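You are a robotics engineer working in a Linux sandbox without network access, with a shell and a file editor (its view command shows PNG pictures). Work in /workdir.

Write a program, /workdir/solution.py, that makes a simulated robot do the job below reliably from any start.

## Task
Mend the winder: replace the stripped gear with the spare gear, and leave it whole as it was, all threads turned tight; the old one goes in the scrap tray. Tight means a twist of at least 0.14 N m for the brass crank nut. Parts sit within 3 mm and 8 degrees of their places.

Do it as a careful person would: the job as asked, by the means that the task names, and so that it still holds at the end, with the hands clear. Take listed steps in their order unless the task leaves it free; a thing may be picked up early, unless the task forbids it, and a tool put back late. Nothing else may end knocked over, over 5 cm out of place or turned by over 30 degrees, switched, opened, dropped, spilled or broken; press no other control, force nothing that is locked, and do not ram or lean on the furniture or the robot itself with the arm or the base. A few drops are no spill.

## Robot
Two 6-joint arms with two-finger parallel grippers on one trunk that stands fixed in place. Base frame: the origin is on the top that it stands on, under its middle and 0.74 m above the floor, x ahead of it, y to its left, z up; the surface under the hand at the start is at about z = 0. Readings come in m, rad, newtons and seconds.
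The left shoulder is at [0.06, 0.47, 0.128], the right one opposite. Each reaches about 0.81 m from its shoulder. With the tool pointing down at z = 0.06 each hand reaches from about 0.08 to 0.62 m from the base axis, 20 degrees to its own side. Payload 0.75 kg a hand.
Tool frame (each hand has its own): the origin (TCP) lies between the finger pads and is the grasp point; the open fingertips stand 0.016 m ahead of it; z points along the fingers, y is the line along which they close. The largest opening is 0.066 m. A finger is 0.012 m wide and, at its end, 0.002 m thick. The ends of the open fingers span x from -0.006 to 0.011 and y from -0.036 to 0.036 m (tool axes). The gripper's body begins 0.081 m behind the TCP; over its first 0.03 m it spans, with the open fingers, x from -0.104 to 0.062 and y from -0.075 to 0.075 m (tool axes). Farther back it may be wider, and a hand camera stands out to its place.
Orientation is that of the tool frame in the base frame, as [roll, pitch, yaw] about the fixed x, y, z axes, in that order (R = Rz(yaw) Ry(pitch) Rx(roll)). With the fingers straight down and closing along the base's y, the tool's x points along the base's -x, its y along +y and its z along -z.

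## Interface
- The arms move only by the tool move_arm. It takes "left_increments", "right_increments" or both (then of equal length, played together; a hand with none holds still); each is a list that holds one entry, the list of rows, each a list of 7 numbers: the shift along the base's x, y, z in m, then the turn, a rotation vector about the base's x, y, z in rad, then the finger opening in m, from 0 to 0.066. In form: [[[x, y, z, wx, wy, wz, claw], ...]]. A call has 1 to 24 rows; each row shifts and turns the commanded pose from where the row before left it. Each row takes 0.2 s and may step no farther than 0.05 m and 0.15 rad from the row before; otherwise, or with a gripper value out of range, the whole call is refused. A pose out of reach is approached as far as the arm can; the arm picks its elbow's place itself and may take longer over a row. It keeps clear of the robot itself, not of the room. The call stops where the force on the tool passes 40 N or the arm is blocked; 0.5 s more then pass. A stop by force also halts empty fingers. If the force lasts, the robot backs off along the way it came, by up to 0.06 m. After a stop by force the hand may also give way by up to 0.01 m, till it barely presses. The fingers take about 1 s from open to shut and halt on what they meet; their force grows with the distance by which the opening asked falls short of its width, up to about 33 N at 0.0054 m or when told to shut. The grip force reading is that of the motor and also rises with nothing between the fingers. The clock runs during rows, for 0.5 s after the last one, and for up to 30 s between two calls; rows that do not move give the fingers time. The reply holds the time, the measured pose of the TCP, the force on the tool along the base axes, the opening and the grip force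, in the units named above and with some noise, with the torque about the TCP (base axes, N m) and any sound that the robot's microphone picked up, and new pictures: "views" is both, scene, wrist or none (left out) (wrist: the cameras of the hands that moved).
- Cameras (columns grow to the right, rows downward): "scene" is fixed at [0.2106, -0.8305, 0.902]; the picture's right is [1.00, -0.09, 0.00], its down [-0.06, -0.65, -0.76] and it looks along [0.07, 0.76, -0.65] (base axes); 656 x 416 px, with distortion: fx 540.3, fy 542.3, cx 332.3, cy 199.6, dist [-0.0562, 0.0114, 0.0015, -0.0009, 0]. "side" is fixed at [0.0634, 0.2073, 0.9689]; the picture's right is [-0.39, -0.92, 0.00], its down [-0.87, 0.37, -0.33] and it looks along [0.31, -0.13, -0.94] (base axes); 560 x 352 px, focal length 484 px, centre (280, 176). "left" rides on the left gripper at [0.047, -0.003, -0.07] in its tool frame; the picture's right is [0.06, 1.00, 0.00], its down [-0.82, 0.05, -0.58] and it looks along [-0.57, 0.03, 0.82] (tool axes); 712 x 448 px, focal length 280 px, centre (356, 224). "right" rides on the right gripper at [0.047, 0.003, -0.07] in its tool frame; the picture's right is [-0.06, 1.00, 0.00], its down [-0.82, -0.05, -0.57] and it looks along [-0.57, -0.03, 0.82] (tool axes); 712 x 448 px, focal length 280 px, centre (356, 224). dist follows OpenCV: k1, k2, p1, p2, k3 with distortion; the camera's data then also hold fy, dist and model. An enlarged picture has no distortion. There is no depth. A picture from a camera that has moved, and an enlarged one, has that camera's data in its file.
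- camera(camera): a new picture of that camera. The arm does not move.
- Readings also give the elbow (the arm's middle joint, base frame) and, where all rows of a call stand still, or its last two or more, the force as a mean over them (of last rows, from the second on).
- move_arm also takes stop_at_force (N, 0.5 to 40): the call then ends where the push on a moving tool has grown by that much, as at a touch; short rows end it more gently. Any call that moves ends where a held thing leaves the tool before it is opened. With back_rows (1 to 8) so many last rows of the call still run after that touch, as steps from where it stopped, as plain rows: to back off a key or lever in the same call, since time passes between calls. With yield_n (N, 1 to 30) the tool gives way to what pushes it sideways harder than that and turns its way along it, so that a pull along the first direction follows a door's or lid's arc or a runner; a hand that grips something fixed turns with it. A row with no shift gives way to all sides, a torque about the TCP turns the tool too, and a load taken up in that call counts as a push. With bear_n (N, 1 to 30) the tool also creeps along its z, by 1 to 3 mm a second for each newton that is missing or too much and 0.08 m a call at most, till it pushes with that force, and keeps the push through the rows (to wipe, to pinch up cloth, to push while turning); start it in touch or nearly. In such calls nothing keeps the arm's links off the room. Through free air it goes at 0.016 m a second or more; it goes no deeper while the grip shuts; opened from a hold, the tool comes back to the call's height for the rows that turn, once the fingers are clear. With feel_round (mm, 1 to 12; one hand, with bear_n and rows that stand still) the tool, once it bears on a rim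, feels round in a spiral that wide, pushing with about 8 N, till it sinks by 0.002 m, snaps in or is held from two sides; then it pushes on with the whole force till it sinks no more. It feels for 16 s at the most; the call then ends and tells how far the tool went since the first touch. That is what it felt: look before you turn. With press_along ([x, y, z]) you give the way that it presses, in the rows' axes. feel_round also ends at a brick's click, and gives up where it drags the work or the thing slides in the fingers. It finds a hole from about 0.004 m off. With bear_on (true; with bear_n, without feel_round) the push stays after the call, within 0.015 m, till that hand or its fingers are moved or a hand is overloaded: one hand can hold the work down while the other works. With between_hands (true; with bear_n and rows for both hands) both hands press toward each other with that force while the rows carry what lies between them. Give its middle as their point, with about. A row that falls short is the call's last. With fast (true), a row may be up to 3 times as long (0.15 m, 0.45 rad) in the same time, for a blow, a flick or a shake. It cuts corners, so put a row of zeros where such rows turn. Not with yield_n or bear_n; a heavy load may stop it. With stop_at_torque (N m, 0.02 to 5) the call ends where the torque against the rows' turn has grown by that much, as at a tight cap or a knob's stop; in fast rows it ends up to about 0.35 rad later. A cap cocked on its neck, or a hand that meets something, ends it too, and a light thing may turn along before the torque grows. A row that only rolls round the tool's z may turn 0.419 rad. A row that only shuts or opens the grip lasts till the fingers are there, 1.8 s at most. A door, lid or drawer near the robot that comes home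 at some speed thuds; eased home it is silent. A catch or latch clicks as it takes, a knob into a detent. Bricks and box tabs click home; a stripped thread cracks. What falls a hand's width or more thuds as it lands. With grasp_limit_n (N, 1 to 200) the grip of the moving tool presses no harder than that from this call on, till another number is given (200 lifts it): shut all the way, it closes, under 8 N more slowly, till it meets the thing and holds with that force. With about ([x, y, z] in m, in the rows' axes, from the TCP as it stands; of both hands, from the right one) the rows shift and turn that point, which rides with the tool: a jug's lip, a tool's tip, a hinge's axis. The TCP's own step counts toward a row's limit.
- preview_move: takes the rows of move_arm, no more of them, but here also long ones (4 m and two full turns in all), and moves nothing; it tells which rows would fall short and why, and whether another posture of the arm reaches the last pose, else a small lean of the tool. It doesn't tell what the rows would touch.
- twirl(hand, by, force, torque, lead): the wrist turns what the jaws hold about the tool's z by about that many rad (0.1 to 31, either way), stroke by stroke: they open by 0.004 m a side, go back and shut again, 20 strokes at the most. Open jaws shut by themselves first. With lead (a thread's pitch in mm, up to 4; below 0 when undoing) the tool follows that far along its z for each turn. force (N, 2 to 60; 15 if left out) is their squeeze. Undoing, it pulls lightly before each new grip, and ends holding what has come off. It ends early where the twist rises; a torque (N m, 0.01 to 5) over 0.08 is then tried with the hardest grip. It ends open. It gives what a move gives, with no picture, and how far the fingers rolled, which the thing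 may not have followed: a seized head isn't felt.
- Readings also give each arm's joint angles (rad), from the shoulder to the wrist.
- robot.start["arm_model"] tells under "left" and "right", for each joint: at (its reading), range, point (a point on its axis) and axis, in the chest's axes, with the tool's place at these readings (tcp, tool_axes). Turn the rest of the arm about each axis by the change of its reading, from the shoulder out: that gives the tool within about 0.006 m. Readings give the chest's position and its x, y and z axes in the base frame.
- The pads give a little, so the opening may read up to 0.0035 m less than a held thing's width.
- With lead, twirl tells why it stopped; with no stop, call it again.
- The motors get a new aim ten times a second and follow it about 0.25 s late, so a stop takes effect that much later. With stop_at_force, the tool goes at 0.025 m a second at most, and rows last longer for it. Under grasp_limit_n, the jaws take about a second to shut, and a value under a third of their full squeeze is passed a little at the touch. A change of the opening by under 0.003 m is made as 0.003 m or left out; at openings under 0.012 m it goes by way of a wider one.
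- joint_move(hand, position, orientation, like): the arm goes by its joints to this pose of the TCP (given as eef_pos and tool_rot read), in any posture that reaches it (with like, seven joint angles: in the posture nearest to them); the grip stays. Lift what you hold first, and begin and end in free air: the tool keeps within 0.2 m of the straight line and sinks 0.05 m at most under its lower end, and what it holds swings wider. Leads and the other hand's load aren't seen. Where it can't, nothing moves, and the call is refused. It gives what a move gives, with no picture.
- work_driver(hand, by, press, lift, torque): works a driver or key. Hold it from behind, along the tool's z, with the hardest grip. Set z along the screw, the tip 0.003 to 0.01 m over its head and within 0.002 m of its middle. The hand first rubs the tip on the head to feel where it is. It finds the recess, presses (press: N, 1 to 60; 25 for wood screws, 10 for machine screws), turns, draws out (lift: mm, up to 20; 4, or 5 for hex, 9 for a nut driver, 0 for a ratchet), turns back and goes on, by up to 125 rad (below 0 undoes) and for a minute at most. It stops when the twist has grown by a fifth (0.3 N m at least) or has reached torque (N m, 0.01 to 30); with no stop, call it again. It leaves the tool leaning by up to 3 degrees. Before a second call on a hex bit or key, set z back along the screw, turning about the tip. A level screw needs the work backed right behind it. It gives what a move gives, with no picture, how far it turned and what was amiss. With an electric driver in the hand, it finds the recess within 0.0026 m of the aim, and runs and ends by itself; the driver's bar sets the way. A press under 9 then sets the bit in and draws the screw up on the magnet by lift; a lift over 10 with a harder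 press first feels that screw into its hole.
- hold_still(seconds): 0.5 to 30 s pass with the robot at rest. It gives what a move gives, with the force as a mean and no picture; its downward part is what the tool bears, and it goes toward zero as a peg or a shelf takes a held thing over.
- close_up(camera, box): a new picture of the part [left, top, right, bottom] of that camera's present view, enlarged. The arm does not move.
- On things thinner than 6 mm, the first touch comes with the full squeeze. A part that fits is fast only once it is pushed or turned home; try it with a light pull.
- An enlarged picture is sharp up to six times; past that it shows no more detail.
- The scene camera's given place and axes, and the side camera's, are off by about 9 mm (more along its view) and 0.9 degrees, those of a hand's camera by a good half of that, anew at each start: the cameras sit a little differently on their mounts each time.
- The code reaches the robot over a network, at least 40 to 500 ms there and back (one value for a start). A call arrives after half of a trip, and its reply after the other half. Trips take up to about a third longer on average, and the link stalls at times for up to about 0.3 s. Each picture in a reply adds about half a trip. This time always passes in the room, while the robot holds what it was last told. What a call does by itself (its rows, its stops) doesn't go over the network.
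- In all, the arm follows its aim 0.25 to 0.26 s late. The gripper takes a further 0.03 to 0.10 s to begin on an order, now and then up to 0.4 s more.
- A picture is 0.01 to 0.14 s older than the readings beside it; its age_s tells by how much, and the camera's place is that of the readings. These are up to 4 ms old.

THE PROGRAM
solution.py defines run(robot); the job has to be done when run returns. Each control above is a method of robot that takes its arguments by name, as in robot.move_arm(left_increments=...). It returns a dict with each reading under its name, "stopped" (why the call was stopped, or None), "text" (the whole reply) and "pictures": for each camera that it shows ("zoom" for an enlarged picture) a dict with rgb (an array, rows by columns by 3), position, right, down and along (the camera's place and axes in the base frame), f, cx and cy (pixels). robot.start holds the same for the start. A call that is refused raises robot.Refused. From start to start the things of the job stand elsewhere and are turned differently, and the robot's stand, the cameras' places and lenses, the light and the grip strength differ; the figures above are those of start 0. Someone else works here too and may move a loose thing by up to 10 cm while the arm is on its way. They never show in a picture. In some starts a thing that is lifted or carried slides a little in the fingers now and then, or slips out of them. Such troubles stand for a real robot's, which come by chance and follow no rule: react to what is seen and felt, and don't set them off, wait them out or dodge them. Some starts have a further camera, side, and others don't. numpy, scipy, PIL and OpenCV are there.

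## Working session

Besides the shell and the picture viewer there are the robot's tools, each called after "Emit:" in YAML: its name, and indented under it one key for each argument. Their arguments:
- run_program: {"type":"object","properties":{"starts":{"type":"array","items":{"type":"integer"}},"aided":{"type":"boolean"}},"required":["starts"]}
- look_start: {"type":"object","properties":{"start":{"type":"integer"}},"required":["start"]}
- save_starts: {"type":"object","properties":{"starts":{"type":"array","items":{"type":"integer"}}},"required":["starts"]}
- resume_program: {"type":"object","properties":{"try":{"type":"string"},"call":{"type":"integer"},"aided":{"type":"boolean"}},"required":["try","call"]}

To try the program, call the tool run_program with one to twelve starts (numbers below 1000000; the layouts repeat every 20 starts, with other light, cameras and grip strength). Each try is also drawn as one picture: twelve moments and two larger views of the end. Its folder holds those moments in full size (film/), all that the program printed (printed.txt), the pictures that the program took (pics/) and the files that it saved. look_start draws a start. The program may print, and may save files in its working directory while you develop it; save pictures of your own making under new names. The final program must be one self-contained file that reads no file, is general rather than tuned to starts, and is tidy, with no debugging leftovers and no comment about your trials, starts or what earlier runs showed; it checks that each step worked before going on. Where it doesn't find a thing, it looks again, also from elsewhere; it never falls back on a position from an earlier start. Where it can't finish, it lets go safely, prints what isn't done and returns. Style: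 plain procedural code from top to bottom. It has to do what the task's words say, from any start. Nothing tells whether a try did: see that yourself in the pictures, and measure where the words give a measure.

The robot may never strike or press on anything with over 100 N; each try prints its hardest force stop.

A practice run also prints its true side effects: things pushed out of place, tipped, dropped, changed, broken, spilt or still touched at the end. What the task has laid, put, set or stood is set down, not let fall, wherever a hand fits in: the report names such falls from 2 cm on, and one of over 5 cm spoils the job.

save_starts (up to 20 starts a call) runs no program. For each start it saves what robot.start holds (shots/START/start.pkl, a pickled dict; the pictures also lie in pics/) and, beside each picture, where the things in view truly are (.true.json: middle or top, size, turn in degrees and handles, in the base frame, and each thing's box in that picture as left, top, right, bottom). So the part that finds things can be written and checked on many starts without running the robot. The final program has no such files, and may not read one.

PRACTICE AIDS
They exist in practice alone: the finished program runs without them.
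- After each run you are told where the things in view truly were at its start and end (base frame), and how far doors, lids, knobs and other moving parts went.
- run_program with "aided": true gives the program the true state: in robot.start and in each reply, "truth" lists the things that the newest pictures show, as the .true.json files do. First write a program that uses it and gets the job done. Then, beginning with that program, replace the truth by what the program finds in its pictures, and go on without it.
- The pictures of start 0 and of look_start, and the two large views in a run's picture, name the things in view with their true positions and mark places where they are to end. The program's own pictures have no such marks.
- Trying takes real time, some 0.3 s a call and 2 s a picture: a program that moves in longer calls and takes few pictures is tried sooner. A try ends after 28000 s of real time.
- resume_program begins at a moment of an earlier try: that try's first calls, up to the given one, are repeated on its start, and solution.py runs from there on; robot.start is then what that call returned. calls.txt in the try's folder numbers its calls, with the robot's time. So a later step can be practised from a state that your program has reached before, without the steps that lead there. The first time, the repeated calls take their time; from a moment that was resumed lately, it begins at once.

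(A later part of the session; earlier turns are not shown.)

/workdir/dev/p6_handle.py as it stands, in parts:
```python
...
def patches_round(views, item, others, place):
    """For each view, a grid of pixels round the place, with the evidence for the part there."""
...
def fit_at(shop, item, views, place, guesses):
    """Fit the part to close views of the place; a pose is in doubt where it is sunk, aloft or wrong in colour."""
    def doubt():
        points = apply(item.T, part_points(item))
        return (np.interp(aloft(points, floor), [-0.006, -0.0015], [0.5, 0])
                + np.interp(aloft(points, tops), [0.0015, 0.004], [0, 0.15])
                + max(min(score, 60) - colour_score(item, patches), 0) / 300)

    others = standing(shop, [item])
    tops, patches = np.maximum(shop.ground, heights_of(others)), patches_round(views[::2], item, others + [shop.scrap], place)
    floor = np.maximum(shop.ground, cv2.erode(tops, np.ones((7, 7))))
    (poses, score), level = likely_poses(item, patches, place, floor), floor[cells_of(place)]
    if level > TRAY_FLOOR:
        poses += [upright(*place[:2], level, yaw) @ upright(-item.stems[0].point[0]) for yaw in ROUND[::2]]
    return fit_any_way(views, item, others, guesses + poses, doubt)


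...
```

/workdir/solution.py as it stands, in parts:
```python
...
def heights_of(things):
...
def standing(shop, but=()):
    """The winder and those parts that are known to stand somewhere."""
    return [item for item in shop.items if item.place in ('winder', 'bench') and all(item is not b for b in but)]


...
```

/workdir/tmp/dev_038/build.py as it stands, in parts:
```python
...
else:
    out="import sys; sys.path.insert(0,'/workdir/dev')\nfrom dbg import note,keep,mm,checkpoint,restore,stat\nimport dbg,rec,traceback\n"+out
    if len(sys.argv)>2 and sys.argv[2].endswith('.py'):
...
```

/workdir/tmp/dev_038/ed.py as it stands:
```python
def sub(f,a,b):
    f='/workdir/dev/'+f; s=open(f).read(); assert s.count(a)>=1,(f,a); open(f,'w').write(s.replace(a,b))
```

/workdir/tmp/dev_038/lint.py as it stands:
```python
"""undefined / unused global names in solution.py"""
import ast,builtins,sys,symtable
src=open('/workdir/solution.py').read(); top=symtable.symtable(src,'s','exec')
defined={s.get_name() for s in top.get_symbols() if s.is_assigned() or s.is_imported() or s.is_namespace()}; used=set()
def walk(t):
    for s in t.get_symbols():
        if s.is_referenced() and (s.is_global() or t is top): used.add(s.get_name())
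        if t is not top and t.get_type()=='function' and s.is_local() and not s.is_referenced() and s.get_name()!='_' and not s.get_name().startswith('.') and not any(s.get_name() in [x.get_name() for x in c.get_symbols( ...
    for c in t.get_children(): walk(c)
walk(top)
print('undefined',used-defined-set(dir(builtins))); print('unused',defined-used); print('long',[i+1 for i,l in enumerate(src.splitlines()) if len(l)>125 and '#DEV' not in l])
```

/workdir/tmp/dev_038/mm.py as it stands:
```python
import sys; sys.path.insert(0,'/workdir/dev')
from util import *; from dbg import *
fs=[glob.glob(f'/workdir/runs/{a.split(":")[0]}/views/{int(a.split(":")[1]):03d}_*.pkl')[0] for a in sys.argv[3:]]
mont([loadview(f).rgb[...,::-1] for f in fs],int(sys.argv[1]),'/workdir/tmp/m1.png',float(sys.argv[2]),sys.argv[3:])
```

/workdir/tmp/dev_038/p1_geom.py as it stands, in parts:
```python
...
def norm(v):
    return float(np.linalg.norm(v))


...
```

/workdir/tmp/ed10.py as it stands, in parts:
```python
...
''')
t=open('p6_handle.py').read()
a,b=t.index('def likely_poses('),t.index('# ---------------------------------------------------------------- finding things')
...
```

```bash
cd /workdir/dev; nohup sh -c "python3 an37.py 0 2 032_ 033_ 034_ 036_ 037_ 038_start33 038_start38 > ../tmp/r0.txt 2>&1 & python3 an37.py 1 2 032_ 033_ 034_ 036_ 037_ 038_start33 038_start38 > ../tmp/r1.txt 2>&1; wait" > /dev/null 2>&1 &
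cd /workdir/dev; python3 mm.py 3 0.6 038_start35:46 038_start35:49 038_start35:57; cat p1_geom.py
```

```text
import itertools
from types import SimpleNamespace as Record

import cv2
import numpy as np
from scipy.ndimage import gaussian_filter, map_coordinates
from scipy.spatial.transform import Rotation


class Failed(Exception):
    """A step that cannot be completed."""


class Mishap(Exception):
    """A step that went wrong and can be tried again."""


# ---------------------------------------------------------------- geometry

UP = np.array([0.0, 0.0, 1.0])


def turn(rotvec):
    return Rotation.from_rotvec(rotvec).as_matrix()


def pose(rot, pos):
    T = np.eye(4)
    T[:3, :3], T[:3, 3] = rot, pos
    return T


def upright(x=0.0, y=0.0, z=0.0, yaw=0.0):
    return pose(turn(UP * yaw), [x, y, z])


def inv(T):
    return pose(T[:3, :3].T, -T[:3, :3].T @ T[:3, 3])


def apply(T, points):
    return np.asarray(points) @ T[:3, :3].T + T[:3, 3]


def apply_each(poses, points):
    return np.einsum('nab,mb->nma', poses[:, :3, :3], points) + poses[:, None, :3, 3]


def gap(A, B):
    """The shift and the turn that take pose B to pose A."""
    return np.r_[A[:3, 3] - B[:3, 3], Rotation.from_matrix(A[:3, :3] @ B[:3, :3].T).as_rotvec()]


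def moved(T, step):
    return pose(turn(step[3:]) @ T[:3, :3], T[:3, 3] + step[:3])


def raised(T, dz):
    return pose(T[:3, :3], T[:3, 3] + UP * dz)


def yaw_of(T):
    return np.arctan2(T[1, 0], T[0, 0])


def tilt_of(T):
    return np.arccos(np.clip(T[2, 2], -1, 1))


def wrap(angle, period=2 * np.pi):
    return (angle + period / 2) % period - period / 2


def norm(v):
    return float(np.linalg.norm(v))


def unit(v):
    return v / np.maximum(np.linalg.norm(v, axis=-1, keepdims=True), 1e-12)


def fingers_down(point, heading, lean=0.0):
    """A hand pose with the fingers down and the hand's camera looking toward the heading."""
    return pose(Rotation.from_euler('xyz', [np.pi, lean, np.pi + heading]).as_matrix(), point)


def heading_of(hand_pose):
    return np.arctan2(-hand_pose[..., 0, 1], hand_pose[..., 1, 1])


# ---------------------------------------------------------------- pictures

def given_pose(picture):
    u, _, vt = np.linalg.svd(np.column_stack([picture[k] for k in ('right', 'down', 'along')]))
    return pose(u @ vt, picture['position'])


def make_view(picture, T, opening=None, grip=None):
    """A picture without distortion, with its camera's pose and, for a hand camera, the fingers' pose in it."""
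    rgb, f = np.asarray(picture['rgb']), picture['f']
    centre = np.array([picture['cx'], picture['cy']]) - 0.5
    if picture.get('dist') is not None:
        lens = np.array([[f, 0, centre[0]], [0, picture.get('fy', f), centre[1]], [0, 0, 1]])
        ideal = np.array([[f, 0, centre[0]], [0, f, centre[1]], [0, 0, 1]])
        rgb = cv2.undistort(rgb, lens, np.asarray(picture['dist'], float), None, ideal)
    return Record(rgb=rgb, soft=cv2.GaussianBlur(rgb.astype(np.float32), (0, 0), 0.8), f=f, centre=centre,
                  T=T, opening=opening, grip=grip, exact=False)


def project(view, points):
    c = apply(inv(view.T), points)
    return view.centre + view.f * c[..., :2] / np.maximum(c[..., 2:], 1e-3)


def rays(view, pixels):
    """Directions, in the camera's frame, of the rays through these pixels."""
    pixels = np.atleast_2d(pixels)
    return np.column_stack([(pixels - view.centre) / view.f, np.ones(len(pixels))])


def sample(image, pixels):
    flat = pixels.reshape(-1, 2)
    values = [map_coordinates(image[..., c], [flat[:, 1], flat[:, 0]], order=1, mode='nearest') for c in range(3)]
    return np.stack(values, -1).reshape(pixels.shape[:-1] + (3,))


def inside(view, pixels, margin=0):
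    h, w = view.rgb.shape[:2]
    return np.all((pixels >= margin) & (pixels <= np.array([w, h]) - 1 - margin), axis=-1)


# ---------------------------------------------------------------- the camera's true pose, from the mat's grid

GRID = 0.05


def is_mat(colours):
    r, g, b = colours[..., 0], colours[..., 1], colours[..., 2]
    return (g > 1.08 * r + 2) & (g > 1.05 * b) & (g > 45)


def grid_marks(view):
    """Rays to points on the mat's thin lines, and the lines' directions in the picture."""
    mat = is_mat(cv2.GaussianBlur(view.soft, (0, 0), 1.3)).astype(np.uint8)
    mat = cv2.erode(mat, np.ones((9, 9), np.uint8), borderValue=0) > 0
    if mat.sum() < 2000:
        return np.zeros((0, 3)), np.zeros((0, 3))
    grey = cv2.GaussianBlur(np.log(view.soft @ np.float32([0.45, 0.35, 0.2]) + 10), (0, 0), 1.15)
    gy, gx = np.gradient(grey)
    gxy, gxx = np.gradient(gx)
    gyy = np.gradient(gy, axis=0)
    angle = 0.5 * np.arctan2(-2 * cv2.GaussianBlur(gxy, (0, 0), 2), cv2.GaussianBlur(gyy - gxx, (0, 0), 2))
    nx, ny = np.cos(angle), np.sin(angle)
    bend = -(gxx * nx * nx + 2 * gxy * nx * ny + gyy * ny * ny)
    off = (gx * nx + gy * ny) / np.maximum(bend, 1e-9)
    keep = mat & (bend > max(4.5 * np.median(np.abs(bend[mat])), 0.0015))
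    keep &= (np.abs(off * nx) < 0.55) & (np.abs(off * ny) < 0.55)
    _, label, stats, _ = cv2.connectedComponentsWithStats(keep.astype(np.uint8))
    keep &= (stats[:, cv2.CC_STAT_AREA] >= 8)[label]
    y, x = np.nonzero(keep)
    nx, ny, off = nx[keep], ny[keep], off[keep]
    return rays(view, np.column_stack([x + off * nx, y + off * ny])), np.column_stack([-ny, nx, 0 * nx])


def marks_on_mat(T, marks, along):
    """Where the marks lie on the mat, the axis (0 or 1) on which each one's line is fixed, and which are usable."""
    d, t = marks @ T[:3, :3].T, along @ T[:3, :3].T
    fall = np.minimum(d[:, 2], -0.25)
    points = T[:3, 3] - d * (T[2, 3] / fall)[:, None]
    t = np.abs(unit(t - d * (t[:, 2] / fall)[:, None]))
    return points, (t[:, 0] > t[:, 1]).astype(int), (d[:, 2] < -0.25) & (t[:, :2].min(1) < 0.3)


def grid_search(guess, marks, along, phase):
    """A rough camera pose: the turn from the lines' directions, height and place from their spacing."""
    rot, planes, rows = guess[:3, :3], unit(np.cross(marks, along)), np.arange(len(marks))
    for scale in (0.12, 0.08, 0.05, 0.04, 0.03, 0.03):
        normals = planes @ rot.T
        axis = np.argmin(np.abs(normals[:, :2]), 1)
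        miss, J = normals[rows, axis], np.cross(normals, np.eye(3)[axis])
        weight = 1 / (1 + (miss / scale) ** 2) ** 2
        rot = turn(-np.linalg.solve(J.T @ (J * weight[:, None]) + np.eye(3), J.T @ (weight * miss))) @ rot
    few = slice(None, None, max(1, len(marks) // 500))
    heights = guess[2, 3] + np.arange(-0.03, 0.031, 0.002)
    best, found = -1, guess
    for a in np.radians([-2, -1, 0, 1, 2]):
        for b in np.radians([-2, -1, 0, 1, 2]):
            trial = turn([a, b, 0]) @ rot
            points, axis, ok = marks_on_mat(pose(trial, UP), marks[few], along[few])
            ok &= np.hypot(points[:, 0], points[:, 1]) < 1.6
            waves = np.array([np.exp(2j * np.pi / GRID * np.outer(heights, points[ok & (axis == k), k])).sum(1)
                              for k in (0, 1)])
            i = np.argmax(np.abs(waves).sum(0))
            if np.abs(waves[:, i]).sum() > best:
                best = np.abs(waves[:, i]).sum()
                xy = phase - np.angle(waves[:, i]) * GRID / (2 * np.pi)
                found = pose(trial, [*(guess[:2, 3] + wrap(xy - guess[:2, 3], GRID)), heights[i]])
    return found


def grid_fit(view, T, marks, along, phase):
    """The camera pose that lays the marks on the grid, the weight of that fit and the share of marks that fit."""
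    rows = np.arange(len(marks))
    for scale in (4, 3, 2, 1.5, 1, 0.7, 0.7, 0.5):
        points, axis, ok = marks_on_mat(T, marks, along)
        points[rows, axis] -= wrap(points[rows, axis] - phase[axis], GRID)
        line, d = np.eye(3)[1 - axis], marks @ T[:3, :3].T
        normals = np.cross(points - T[:3, 3], line)
        pixels = view.f / np.linalg.norm((normals @ T[:3, :3])[:, :2], axis=1)
        miss = pixels * np.sum(normals * d, 1)
        J = pixels[:, None] * np.column_stack([np.cross(d, line), np.cross(d, normals)])
        weight = ok / (1 + (miss / scale) ** 2) ** 2
        info = J.T @ (J * weight[:, None]) + np.diag([1e4] * 3 + [1e3] * 3)
        T = moved(T, -np.linalg.solve(info, J.T @ (weight * miss)))
    return T, info, np.mean(ok & (np.abs(miss) < 1))


def grid_pose(view, phase):
    """The camera's true pose near view.T and its covariance, or None where too little of the grid shows."""
    marks, along = grid_marks(view)
    if len(marks) < 150:
        return None
    T, info, share = grid_fit(view, view.T, marks, along, phase)
    if share < 0.7:
        other = grid_fit(view, grid_search(view.T, marks, along, phase), marks, along, phase)
        if other[2] > share + 0.05:
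            T, info, share = other
    T[:2, 3] = view.T[:2, 3] + wrap(T[:2, 3] - view.T[:2, 3], GRID)
    return (T, 2.0 * np.linalg.inv(info)) if share > 0.5 else None


# ---------------------------------------------------------------- the fingers in a hand camera's picture
# The grip frame has the tool's axes and lies on the last joint's axis, level with the very ends of the fingers.

FINGER = np.array([[0.0138, 0.0160, -0.03], [0.0083, 0.0015, 0], [0.0083, -0.0001, 0],
                   [-0.0017, -0.0001, 0], [-0.0124, 0.0029, -0.03]])


def finger_outline(opening, side):
    return (FINGER + [0, opening / 2, 0]) * [1, side, 1]


def behind_fingers(view, pixels, margin=2.5):
    hidden = np.zeros(pixels.shape[:-1], bool)
    if view.grip is not None:
        for side in (-1, 1):
            outline = project(view, apply(view.T @ view.grip, finger_outline(view.opening, side)))
            within = np.ones_like(hidden)
            for a, b in zip(outline[:-1], outline[1:]):
                within &= (pixels - a) @ unit(np.array([b[1] - a[1], a[0] - b[0]])) * side > -margin
            hidden |= within
    return hidden


def peak(response, reach):
    """The offset and height of the highest point in each row, for rows sampled every half pixel."""
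    rows = np.arange(len(response))
    i = np.clip(np.argmax(response, 1), 1, response.shape[1] - 2)
    a, b, c = response[rows, i - 1], response[rows, i], response[rows, i + 1]
    offset = (i + np.clip(0.5 * (a - c) / np.minimum(a - 2 * b + c, -1e-6), -1, 1)) / 2 - reach
    return offset, np.where((b >= a) & (b >= c), b, 0)


def slopes(view, pixels, normals, reach):
    """The change of colour along each normal, every half pixel from -reach to reach."""
    steps = np.arange(-2 * reach - 1, 2 * reach + 2) / 2
    profile = sample(view.soft, pixels[:, None] + steps[:, None] * normals[:, None])
    return profile[:, 2:] - profile[:, :-2]


def edge_normals(view, points, tangents):
    pixels = project(view, points)
    along = unit(project(view, points + 1e-4 * tangents) - pixels)
    return pixels, np.column_stack([-along[:, 1], along[:, 0]])


def edge_rows(view, points, normals, centre):
    """How far each point moves along its normal in the picture, for a shift and a turn about the centre."""
    c = apply(inv(view.T), points)
    push = np.column_stack([normals, -np.sum(normals * c[:, :2], 1) / c[:, 2]]) * (view.f / c[:, 2:])
    push = push @ view.T[:3, :3].T
    return np.column_stack([push, np.cross(points - centre, push)])


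def fit_grip(views, nominal):
    """The grip frame in the camera's frame, from the fingers' dark outline, and the share of it that fits."""
    def outline(view):
        points, tangents = [], []
        for side in (-1, 1):
            corners = finger_outline(view.opening, side)
            for a, b, count in zip(corners[:-1], corners[1:], (30, 1, 14, 30)):
                points.append(a + np.outer(np.linspace(0, 1, count + 2)[1:-1], b - a))
                tangents.append(np.tile(unit(b - a) * side, (count, 1)))
        return np.vstack(points), np.vstack(tangents)

    def contrast(grip):
        total = 0
        for view, (points, tangents) in zip(views, outlines):
            pixels, normals = edge_normals(view, apply(grip, points), tangents @ grip[:3, :3].T)
            light = sample(view.soft, np.stack([pixels + 4 * normals, pixels - 4 * normals])).max(-1)
            total += np.clip(light[0] - light[1], -60, 60).sum()
        return total

    views = [Record(**{**vars(view), 'T': np.eye(4)}) for view in views]
    outlines = [outline(view) for view in views]
    across, deep = np.arange(-0.016, 0.0161, 0.002), np.arange(-0.024, 0.0241, 0.006)
    grip = max((pose(nominal[:3, :3], nominal[:3, 3] + [x, y, z]) for x in across for y in across for z in deep),
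               key=contrast)
    firm = np.diag(1 / np.array([0.01] * 3 + [0.01] * 3) ** 2)
    for reach in (10, 10, 6, 4, 3, 3, 2):
        info, pull, fits = firm.copy(), firm @ gap(nominal, grip), []
        for view, (points, tangents) in zip(views, outlines):
            points = apply(grip, points)
            pixels, normals = edge_normals(view, points, tangents @ grip[:3, :3].T)
            offset, strength = peak(slopes(view, pixels, normals, reach).mean(-1), reach)
            weight = (strength > 5) * inside(view, pixels, 2) / (1 + (4 * offset / reach) ** 2) ** 2
            J = edge_rows(view, points, normals, grip[:3, 3])
            info, pull = info + J.T @ (J * weight[:, None]), pull + J.T @ (weight * offset)
            fits.append((strength > 5) & (np.abs(offset) < 0.8))
        grip = moved(grip, np.linalg.solve(info, pull))
    return grip, np.mean(np.concatenate(fits))
```

View /workdir/tmp/m1.png

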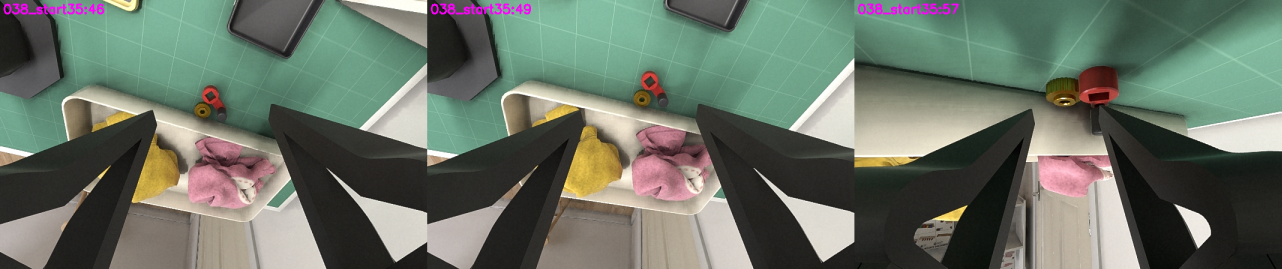

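```bash
cd /workdir/dev; cat p2_arm.py
```

```text
from p1_geom import *
from dbg import note, keep, mm, checkpoint, stat
#---8<---

# ---------------------------------------------------------------- the arms
# The motors' readings are some millimetres and degrees off. Every hand picture that shows the grid refines a
# linear model of that error. Each joint sags under the arm's weight and stops short of its command by its
# friction; the commands make up for both, and end in the middle of the friction's band, where nothing creeps.

JOINTS = [0, 1, 3, 4, 5, 6]
TIP = upright(0.0, 0.0, 0.016)
WIDE = 0.066
WRIST = 0.216
LINK = 0.303
LONGEST = 0.592
FRICTION = np.array([2.8, 10, 4.3, 2.3, 3.8, 3.3]) * 1e-3
SCATTER = np.array([0.6] * 3 + [2.0] * 3) * 1e-3
SAG = np.array([0, 0.052, 0.02, 0, 0, 0])
ERROR_SIZE = np.array([0.025] * 6 + [0.002] * 3 + [0.01] * 3 + [0.008] * 3 + [0.008] * 3 + [0.04] * 4)
ERROR_DRIFT = np.array([0] * 6 + [1e-4] * 3 + [4e-4] * 3 + [0] * 10)


def tool_reading(reply, name):
    return pose(Rotation.from_euler('xyz', reply[name + '_tool_rot']).as_matrix(), reply[name + '_eef_pos'])


def make_arm(robot, name, mat):
    start = robot.start
    model, chest = start['arm_model'][name], pose(np.transpose(start['chest axes']), start['chest position'])
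    tool = pose(chest[:3, :3] @ np.transpose(model['tool_axes']), apply(chest, model['tcp']))
    arm = Record(robot=robot, name=name, mat=mat, zero=np.array(model['at'])[JOINTS], zero_tool=tool,
                 limits=np.array(model['range'])[JOINTS], points=apply(chest, model['point'])[JOINTS],
                 axes=unit(np.array(model['axis'])[JOINTS] @ chest[:3, :3].T),
                 claw=WIDE, error=np.zeros(len(ERROR_SIZE)), sightings=[], held=None, hold=None, width=0.0,
                 mount=inv(tool_reading(start, name)) @ given_pose(start['pictures'][name]))
    take_readings(arm, start)
    arm.command = chain(arm, at_rest(arm, arm.q))[0]
    return arm


def chain(arm, q):
    """The tool's pose as read at these joint angles, and each joint's place and axis."""
    T, points, axes = np.eye(4), [], []
    for point, axis, rot in zip(arm.points, arm.axes, turn(arm.axes * (q - arm.zero)[:, None])):
        points.append(apply(T, point))
        axes.append(T[:3, :3] @ axis)
        T = T @ pose(rot, point - rot @ point)
    return T @ arm.zero_tool, np.array(points), np.array(axes)


def jacobian(points, axes, at):
    return np.vstack([np.cross(axes, at - points).T, axes.T])


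def at_rest(arm, q):
    """The joint command under which the arm would rest at q if it had no friction."""
    _, points, axes = chain(arm, q)
    return q - SAG * np.sum(np.cross(points[4] - points, -UP) * axes, 1)


def friction_at(arm, q):
    """How far each joint stops short of its command; that grows with its load."""
    return FRICTION + 0.4 * np.abs(at_rest(arm, q) - q)


def error_terms(T, points, axes):
    """How the grip's pose answers to joint offsets, the hand's and the stand's seat, and the links' sag."""
    J, rot, none = jacobian(points, axes, T[:3, 3]), T[:3, :3], np.zeros((3, 3))
    lever = np.sum(np.cross((points[4] + T[:3, 3]) / 2 - points, -UP) * axes, 1)
    return np.hstack([J, np.block([[rot, none], [none, rot]]), np.eye(6)[:, :3],
                      jacobian(np.zeros((3, 3)), np.eye(3), T[:3, 3]), (J * lever)[:, 1:5]])


def true_grip(arm, q):
    T, points, axes = chain(arm, q)
    T = T @ TIP
    return moved(T, error_terms(T, points, axes) @ arm.error), points, axes


def solve_joints(arm, goal, q, forward=true_grip):
    """Joint angles near q that bring the grip (or, with forward=chain, the tool as read) to the goal."""
    for _ in range(60):
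        T, points, axes = forward(arm, q)
        miss, J = gap(goal, T), jacobian(points, axes, T[:3, 3])
        if np.abs(miss).max() < 2e-5:
            break
        step = np.linalg.solve(J.T @ J + 1e-5 * np.eye(6), J.T @ miss)
        q = q + step * min(1.0, 0.3 / np.abs(step).max())
    return q


def take_readings(arm, reply):
    arm.q = solve_joints(arm, tool_reading(reply, arm.name), np.array(reply[arm.name + '_joint angles'])[JOINTS], chain)
    arm.opening = reply[arm.name + '_grip_width']


def grip_pose(arm):
    return true_grip(arm, arm.q)[0]


def learn_error(arm, q, camera, covariance):
    T, points, axes = chain(arm, q)
    T, seen = T @ TIP, camera @ arm.grip
    lever = np.eye(6)
    lever[:3, 3:] = np.cross(np.eye(3), seen[:3, 3] - camera[:3, 3]).T
    noise = lever @ covariance @ lever.T + np.diag([1.5e-4] * 3 + [8e-4] * 3) ** 2
    terms, doubt = error_terms(T, points, axes), arm.doubt + np.diag(ERROR_DRIFT ** 2)
    spread, news = terms @ doubt @ terms.T + noise, gap(seen, T) - terms @ arm.error
    if news @ np.linalg.solve(spread, news) > 400:
        arm.doubt = doubt + np.diag(10 * ERROR_DRIFT) ** 2
        return False
    gain = doubt @ terms.T @ np.linalg.inv(spread)
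    arm.error, arm.doubt = arm.error + gain @ news, doubt - gain @ terms @ doubt
    return True


def hand_view(arm, reply):
    """The hand camera's picture in a reply, with the camera's true pose."""
    picture = reply['pictures'][arm.name]
    view = make_view(picture, grip_pose(arm) @ inv(arm.grip), arm.opening, arm.grip)
    found = grid_pose(view, arm.mat.phase)
    if found is not None:
        arm.sightings.append((arm.q, *found))
        if learn_error(arm, arm.q, *found):
            sharp = np.diag(found[1])[:3].max() < 3e-4 ** 2
            view.T, view.exact = found[0] if sharp else grip_pose(arm) @ inv(arm.grip), True
    view.given = given_pose(picture)
    return view


def look(arm):
    view = hand_view(arm, send(arm, [arm.command], views='wrist'))
    if arm.held is not None:
        arm.held.T = view.T @ arm.grip @ arm.hold
    keep(view)  #DEV
    return view


def enlarge(arm, view, point, size):
    """An enlarged picture of what lies within size of the point, the hand not having moved since the view."""
    h, w = view.rgb.shape[:2]
    half = np.array([w / h, 1.0]) * np.clip(view.f * size / apply(inv(view.T), point)[2], h / 12, h / 2.2)
    middle = np.clip(project(view, point), half, np.array([w, h]) - half)
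    box = [int(round(v)) for v in np.r_[middle - half, middle + half]]
    picture = arm.robot.close_up(camera=arm.name, box=box)['pictures']['zoom']
    return keep(make_view(picture, view.T @ inv(view.given) @ given_pose(picture), view.opening, view.grip))  #DEV
    return make_view(picture, view.T @ inv(view.given) @ given_pose(picture), view.opening, view.grip)


def has_dropped(arm):
    return arm.held is not None and arm.opening < max(arm.width - 0.005, arm.width / 3)


def send(arm, commands, claws=None, **options):
    """Play these commanded tool poses, one a row."""
    claws = [arm.claw] * len(commands) if claws is None else claws
    rows, previous = [], arm.command
    for command, claw in zip(commands, claws):
        step = gap(command, previous)
        rolling = norm(step[:3]) < 1e-6 and norm(np.cross(step[3:], command[:3, 2])) < 1e-4
        parts = int(max(norm(step[:3]) / 0.048, norm(step[3:]) / (0.41 if rolling else 0.145))) + 1
        for left in range(parts, 0, -1):
            row = (step / parts if rolling else gap(command, arm.command) / left)
            row = np.r_[row[:3].round(4), row[3:].round(3)]
            rows.append([*map(float, row), float(np.clip(claw, 0, WIDE))])
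            arm.command = moved(arm.command, row)
        previous = command
    arm.claw = claws[-1]
    for first in range(0, len(rows), 24):
        reply = arm.robot.move_arm(**{arm.name + '_increments': [rows[first:first + 24]]}, **options)
        take_readings(arm, reply)
        if reply['stopped']:
            arm.command = chain(arm, at_rest(arm, arm.q))[0]
            if 'stop_at_torque' in options and 'torque' in reply['stopped']:
                return reply
            raise Mishap(f'the {arm.name} arm was stopped: {reply["stopped"]}')
        if has_dropped(arm):
            raise Mishap(f'the {arm.held.name} has left the fingers')
    return reply


def span(arm, T):
    """How far the wrist lies from the shoulder in this grip pose, or in each of these."""
    return np.linalg.norm(T[..., :3, 3] - WRIST * T[..., :3, 2] - arm.points[1], axis=-1)


def bearing(arm, T):
    return np.arctan2(T[..., 1, 3] - arm.points[1][1], T[..., 0, 3] - arm.points[1][0])


def twist(arm, T):
    """The last joint's turn in this grip pose."""
    return wrap(heading_of(T) - bearing(arm, T))


def within_reach(arm, T):
    """The pose, leaning outward if the arm would be too short for it."""
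    axis = np.cross(T[:3, 3] - arm.points[1], UP)
    for lean in np.arange(0, 0.7, 0.004):
        leaning = pose(turn(unit(axis) * lean) @ T[:3, :3], T[:3, 3])
        if span(arm, leaning) < LONGEST:
            return leaning
    raise Failed(f'the {arm.name} arm cannot reach {T[:3, 3].round(2)}')


def line_of_poses(arm, start, goal, step):
    """Poses along the straight line to the goal, turning the way that the last joint allows."""
    spin = wrap(bearing(arm, goal) - bearing(arm, start)) + twist(arm, goal) - twist(arm, start)
    rest = gap(goal, pose(turn(UP * spin) @ start[:3, :3], start[:3, 3]))
    count = int(max(norm(rest[:3]) / step, (abs(spin) + norm(rest[3:])) / min(0.13, 12 * step))) + 1
    return np.array([pose(turn(UP * spin * (s - 1)) @ turn(rest[3:] * s) @ turn(UP * spin) @ start[:3, :3],
                          start[:3, 3] + s * rest[:3]) for s in np.arange(1, count + 1) / count])


def follow(arm, path, learn=True, relax=True, dwell=1, least=0.001, **options):
    """Take the joints along the path, and from where they end learn how far the command has drifted."""
    mark, way, orders = path[0], np.zeros(6), []
    for i, q in enumerate(path[1:]):
        ahead = path[min(i + 3, len(path) - 1)] - mark
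        going = np.abs(ahead) > least
        way = np.where(going, np.sign(ahead), way)
        if i == 0:
            orders.append(at_rest(arm, mark) + way * friction_at(arm, mark))
        mark = np.where(going, q, mark)
        orders.append(at_rest(arm, mark) + way * friction_at(arm, mark))
    orders += orders[-1:] * dwell + [at_rest(arm, mark)] * relax
    reply = send(arm, [chain(arm, order)[0] for order in orders], **options)
    stat(arm, path, mark, way, learn, relax, dwell)  #DEV
    if learn:
        miss, went = arm.q - mark, (arm.q - path[0]) * way
        band = np.where(way == 0, friction_at(arm, mark), 0)
        drift = np.where((way == 0) | (went > 0.002), 0.5, 0.8) * (miss - np.clip(miss, -band, band))
        arm.command = chain(arm, orders[-1] + drift)[0]
    return reply


def move(arm, goal, step=0.025, **options):
    """Take the grip straight to the goal, by at most step a row."""
    path = [arm.q]
    for T in line_of_poses(arm, grip_pose(arm), goal, step):
        path.append(solve_joints(arm, within_reach(arm, T), path[-1]))
    return follow(arm, np.array(path), **options)


def settle(arm, goal, across=0.0006, angle=0.015):
    """Bring the grip about this near to the goal, stirring as few joints as will do."""
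    goal = within_reach(arm, goal)
    for attempt in range(12):
        allowed = np.array([across, across, 0.001] + [angle] * 3) * (1 + 0.12 * max(attempt - 2, 0))
        T, points, axes = true_grip(arm, arm.q)
        miss, J = gap(goal, T) / allowed, jacobian(points, axes, T[:3, 3])
        if max(norm(miss[:2]), abs(miss[2]), norm(miss[3:])) < 1:
            break
        if attempt > 1 and T[2, 3] > goal[2, 3] + 0.005:
            raise Mishap(f'something is in the way of the {arm.name} hand')
        scatter, best = np.linalg.solve(J, np.diag(SCATTER)), None
        for used in map(np.array, itertools.product((False, True), repeat=6)):
            A = J * used / allowed[:, None]
            change = np.linalg.solve(A.T @ A + np.eye(6), A.T @ miss)
            left = np.abs(miss - A @ change)
            cost = np.sum((A @ scatter) ** 2) + np.sum(left ** 2) + 60 * np.sum(np.maximum(left - 0.55, 0))
            if used.any() and (best is None or cost < best[0]):
                best = cost, change
        follow(arm, np.array([arm.q, arm.q + best[1]]), least=1e-5)
    note('  settled', attempt, mm(gap(grip_pose(arm), goal)))  #DEV


def swing(arm, q, dz):
    """The joint angles after the shoulder alone has raised the grip by dz."""
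    T, points, axes = true_grip(arm, q)
    return q + np.eye(6)[1] * dz / jacobian(points, axes, T[:3, 3])[2, 1]


def over(arm, goal, height):
    """The pose from which the shoulder alone lowers the grip by height to the goal."""
    return true_grip(arm, swing(arm, solve_joints(arm, within_reach(arm, goal), arm.q), height))[0]


def dip(arm, angle=0.022, wiggle=0.0):
    """Lower the grip by the shoulder alone, which presses gently and straight; tells whether it went."""
    before, step = arm.q, unit(swing(arm, arm.q, -0.01) - arm.q) * angle
    rolls = np.outer([0.5, 1, 0.8, 0.1, -0.6, -1, -0.7, 0] if wiggle else [], wiggle * np.eye(6)[5])
    follow(arm, before + np.vstack([np.linspace(0 * step, step, 4), step + rolls]), learn=False, least=1e-5)
    note('  dip', angle, wiggle, round((arm.q - before) @ step / angle ** 2, 2), round(grip_pose(arm)[2, 3] * 1e3, 1))  #DEV
    return (arm.q - before) @ step > 0.3 * angle ** 2


def set_fingers(arm, opening, **options):
    return send(arm, [arm.command] * 2, [opening] * 2, **options)


def find_fingers(arm, views):
    """Find the fingers in these views of the hand's camera, and learn the arm's error anew."""
    arm.grip, share = fit_grip(views, inv(arm.mount) @ TIP)
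    note('fingers', arm.name, round(share, 2), mm(gap(arm.grip, inv(arm.mount) @ TIP)))  #DEV
    arm.error, arm.doubt = np.zeros(len(ERROR_SIZE)), np.diag(ERROR_SIZE ** 2)
    for sighting in arm.sightings:
        learn_error(arm, *sighting)
    for view in views:
        view.grip = arm.grip
    return share


def calibrate_hands(arms):
    """Find each hand's fingers in its camera, and tie the mat's grid to the base frame."""
    waves = np.zeros(2, complex)
    for arm in arms:
        picture = arm.robot.start['pictures'][arm.name]
        find_fingers(arm, [make_view(picture, np.eye(4), arm.opening)])
        view = make_view(picture, grip_pose(arm) @ inv(arm.grip))
        found = grid_pose(view, np.zeros(2))
        if found is not None:
            waves += np.exp(2j * np.pi / GRID * gap(grip_pose(arm), found[0] @ arm.grip)[:2])
    arms[0].mat.phase = np.angle(waves) * GRID / (2 * np.pi)
    return [hand_view(arm, arm.robot.start) for arm in arms]
```

```bash
cd /workdir/dev; cat > ../tmp/ed11.py <<'E'
from ed import sub
sub('p1_geom.py','import itertools\n','''"""Mend the winder: take off its nut, crank, cone and cover, swap the stripped gear for the spare, and rebuild it.

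The hand cameras find their true pose from the grid on the mat. Each part is a model of blocks and drums, which is
fitted to their pictures before the part is taken, while it is held and after it has been put on the winder. A step
that goes wrong is done anew, after a search for whatever has moved or dropped.
"""
import itertools
''')
sub('p6_handle.py','''    others = standing(shop, [item])
    tops, patches = np.maximum(shop.ground, heights_of(others)), patches_round(views[::2], item, others + [shop.scrap], place)
    floor = np.maximum(shop.ground, cv2.erode(tops, np.ones((7, 7))))
''','''    others = standing(shop, [item])
    tops = np.maximum(shop.ground, heights_of(others))
    floor = np.maximum(shop.ground, cv2.erode(tops, np.ones((7, 7))))
    patches = patches_round(views[::2], item, others + [shop.scrap], place)
''')
E
PYTHONPATH=. python3 ../tmp/ed11.py; python3 build.py final; python3 lint.py | grep -v "unused local"; awk 'length>120' ../solution.py; grep -n "DEV\|note(\|keep(" ../solution.py | head; head -12 ../solution.py
```

```text
1862 lines
undefined set()
unused {'run'}
long []
"""Mend the winder: take off its nut, crank, cone and cover, swap the stripped gear for the spare, and rebuild it.

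The hand cameras find their true pose from the grid on the mat. Each part is a model of blocks and drums, which is
fitted to their pictures before the part is taken, while it is held and after it has been put on the winder. A step
that goes wrong is done anew, after a search for whatever has moved or dropped.
"""
import itertools
from types import SimpleNamespace as Record

import cv2
import numpy as np
from scipy.ndimage import gaussian_filter, map_coordinates
```

```bash
sleep 570; cd /workdir; wc -l tmp/r[01].txt; pgrep -f an37 | wc -l
```

```text
  25 tmp/r0.txt
  23 tmp/r1.txt
  48 total
3
```

```bash
for i in $(seq 56); do pgrep -f "python3 an37" >/dev/null || break; sleep 10; done; cd /workdir; cat > tmp/cmp37.py <<'E'
import re,sys,numpy as np
from scipy.spatial.transform import Rotation as R
same=0
for l in sorted(open('tmp/r0.txt').readlines()+open('tmp/r1.txt').readlines()):
    b=re.findall(r'\[([^\]]*)\]',l)
    if len(b)==2 and 'True' in l:
        a,c=[np.array(x.replace('|','').split(),float) for x in b]
        za,zc=[R.from_euler('xyz',v[3:],degrees=True).as_matrix()[:,2] for v in (a,c)]
        if np.linalg.norm(a[:3]-c[:3])<3 and za@zc>0.99 and l.split()[-3]=='1': same+=1; continue
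    print(l.strip()[:190])
print('same',same)
E
python3 tmp/cmp37.py; pgrep -f "python3 an37" | wc -l
```

```text
032_start22 76 was cover 0.87 [291.5 208.2 32.6 | 177.5 -5.9 56.8] | now True [306.9 231.8 35.3 | -177.3 6.0 -123.2] 1 1 83
032_start24 95 was None | now True [266.2 -31.5 35.2 | -177.8 1.1 -93.0] 1 3 82
032_start30 48 was cover 0.97 [266.0 -97.2 59.5 | -179.9 25.7 -24.0] | now True [281.4 -104.1 28.9 | 0.0 -25.7 156.0] 1 1 106
036_start25 156 was None | now True [194.0 70.9 48.0 | 0.1 15.4 -78.4] 2 3 74
036_start29 30 was None | now True [373.2 109.3 56.4 | -178.6 -29.7 98.9] 1 3 30
same 69
1
```

```bash
cd /workdir/tmp/dev_038; sed -i "s#sys.path.insert(0,'/workdir/dev')#pass#" *.py; (python3 an37.py 0 2 032_start22:76 032_start30:48 & python3 an37.py 1 2 032_start22:76 032_start30:48; wait) 2>&1 | cut -c1-200; grep -c . ../r0.txt ../r1.txt; pgrep -af "python3 an37"
```

```text
032_start22 76 was cover 0.87 [291.5 208.2 32.6 | 177.5 -5.9 56.8] | now True [306.9 231.8 35.3 | -177.3 6.0 -123.2] 1 1 109
032_start30 48 was cover 0.97 [266.0 -97.2 59.5 | -179.9 25.7 -24.0] | now True [281.4 -104.1 28.9 | 0.0 -25.7 156.0] 1 1 133
../r0.txt:39
../r1.txt:37
```

```bash
cd /workdir/dev; python3 build.py dev x6.py
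```

```text
1934 lines
```

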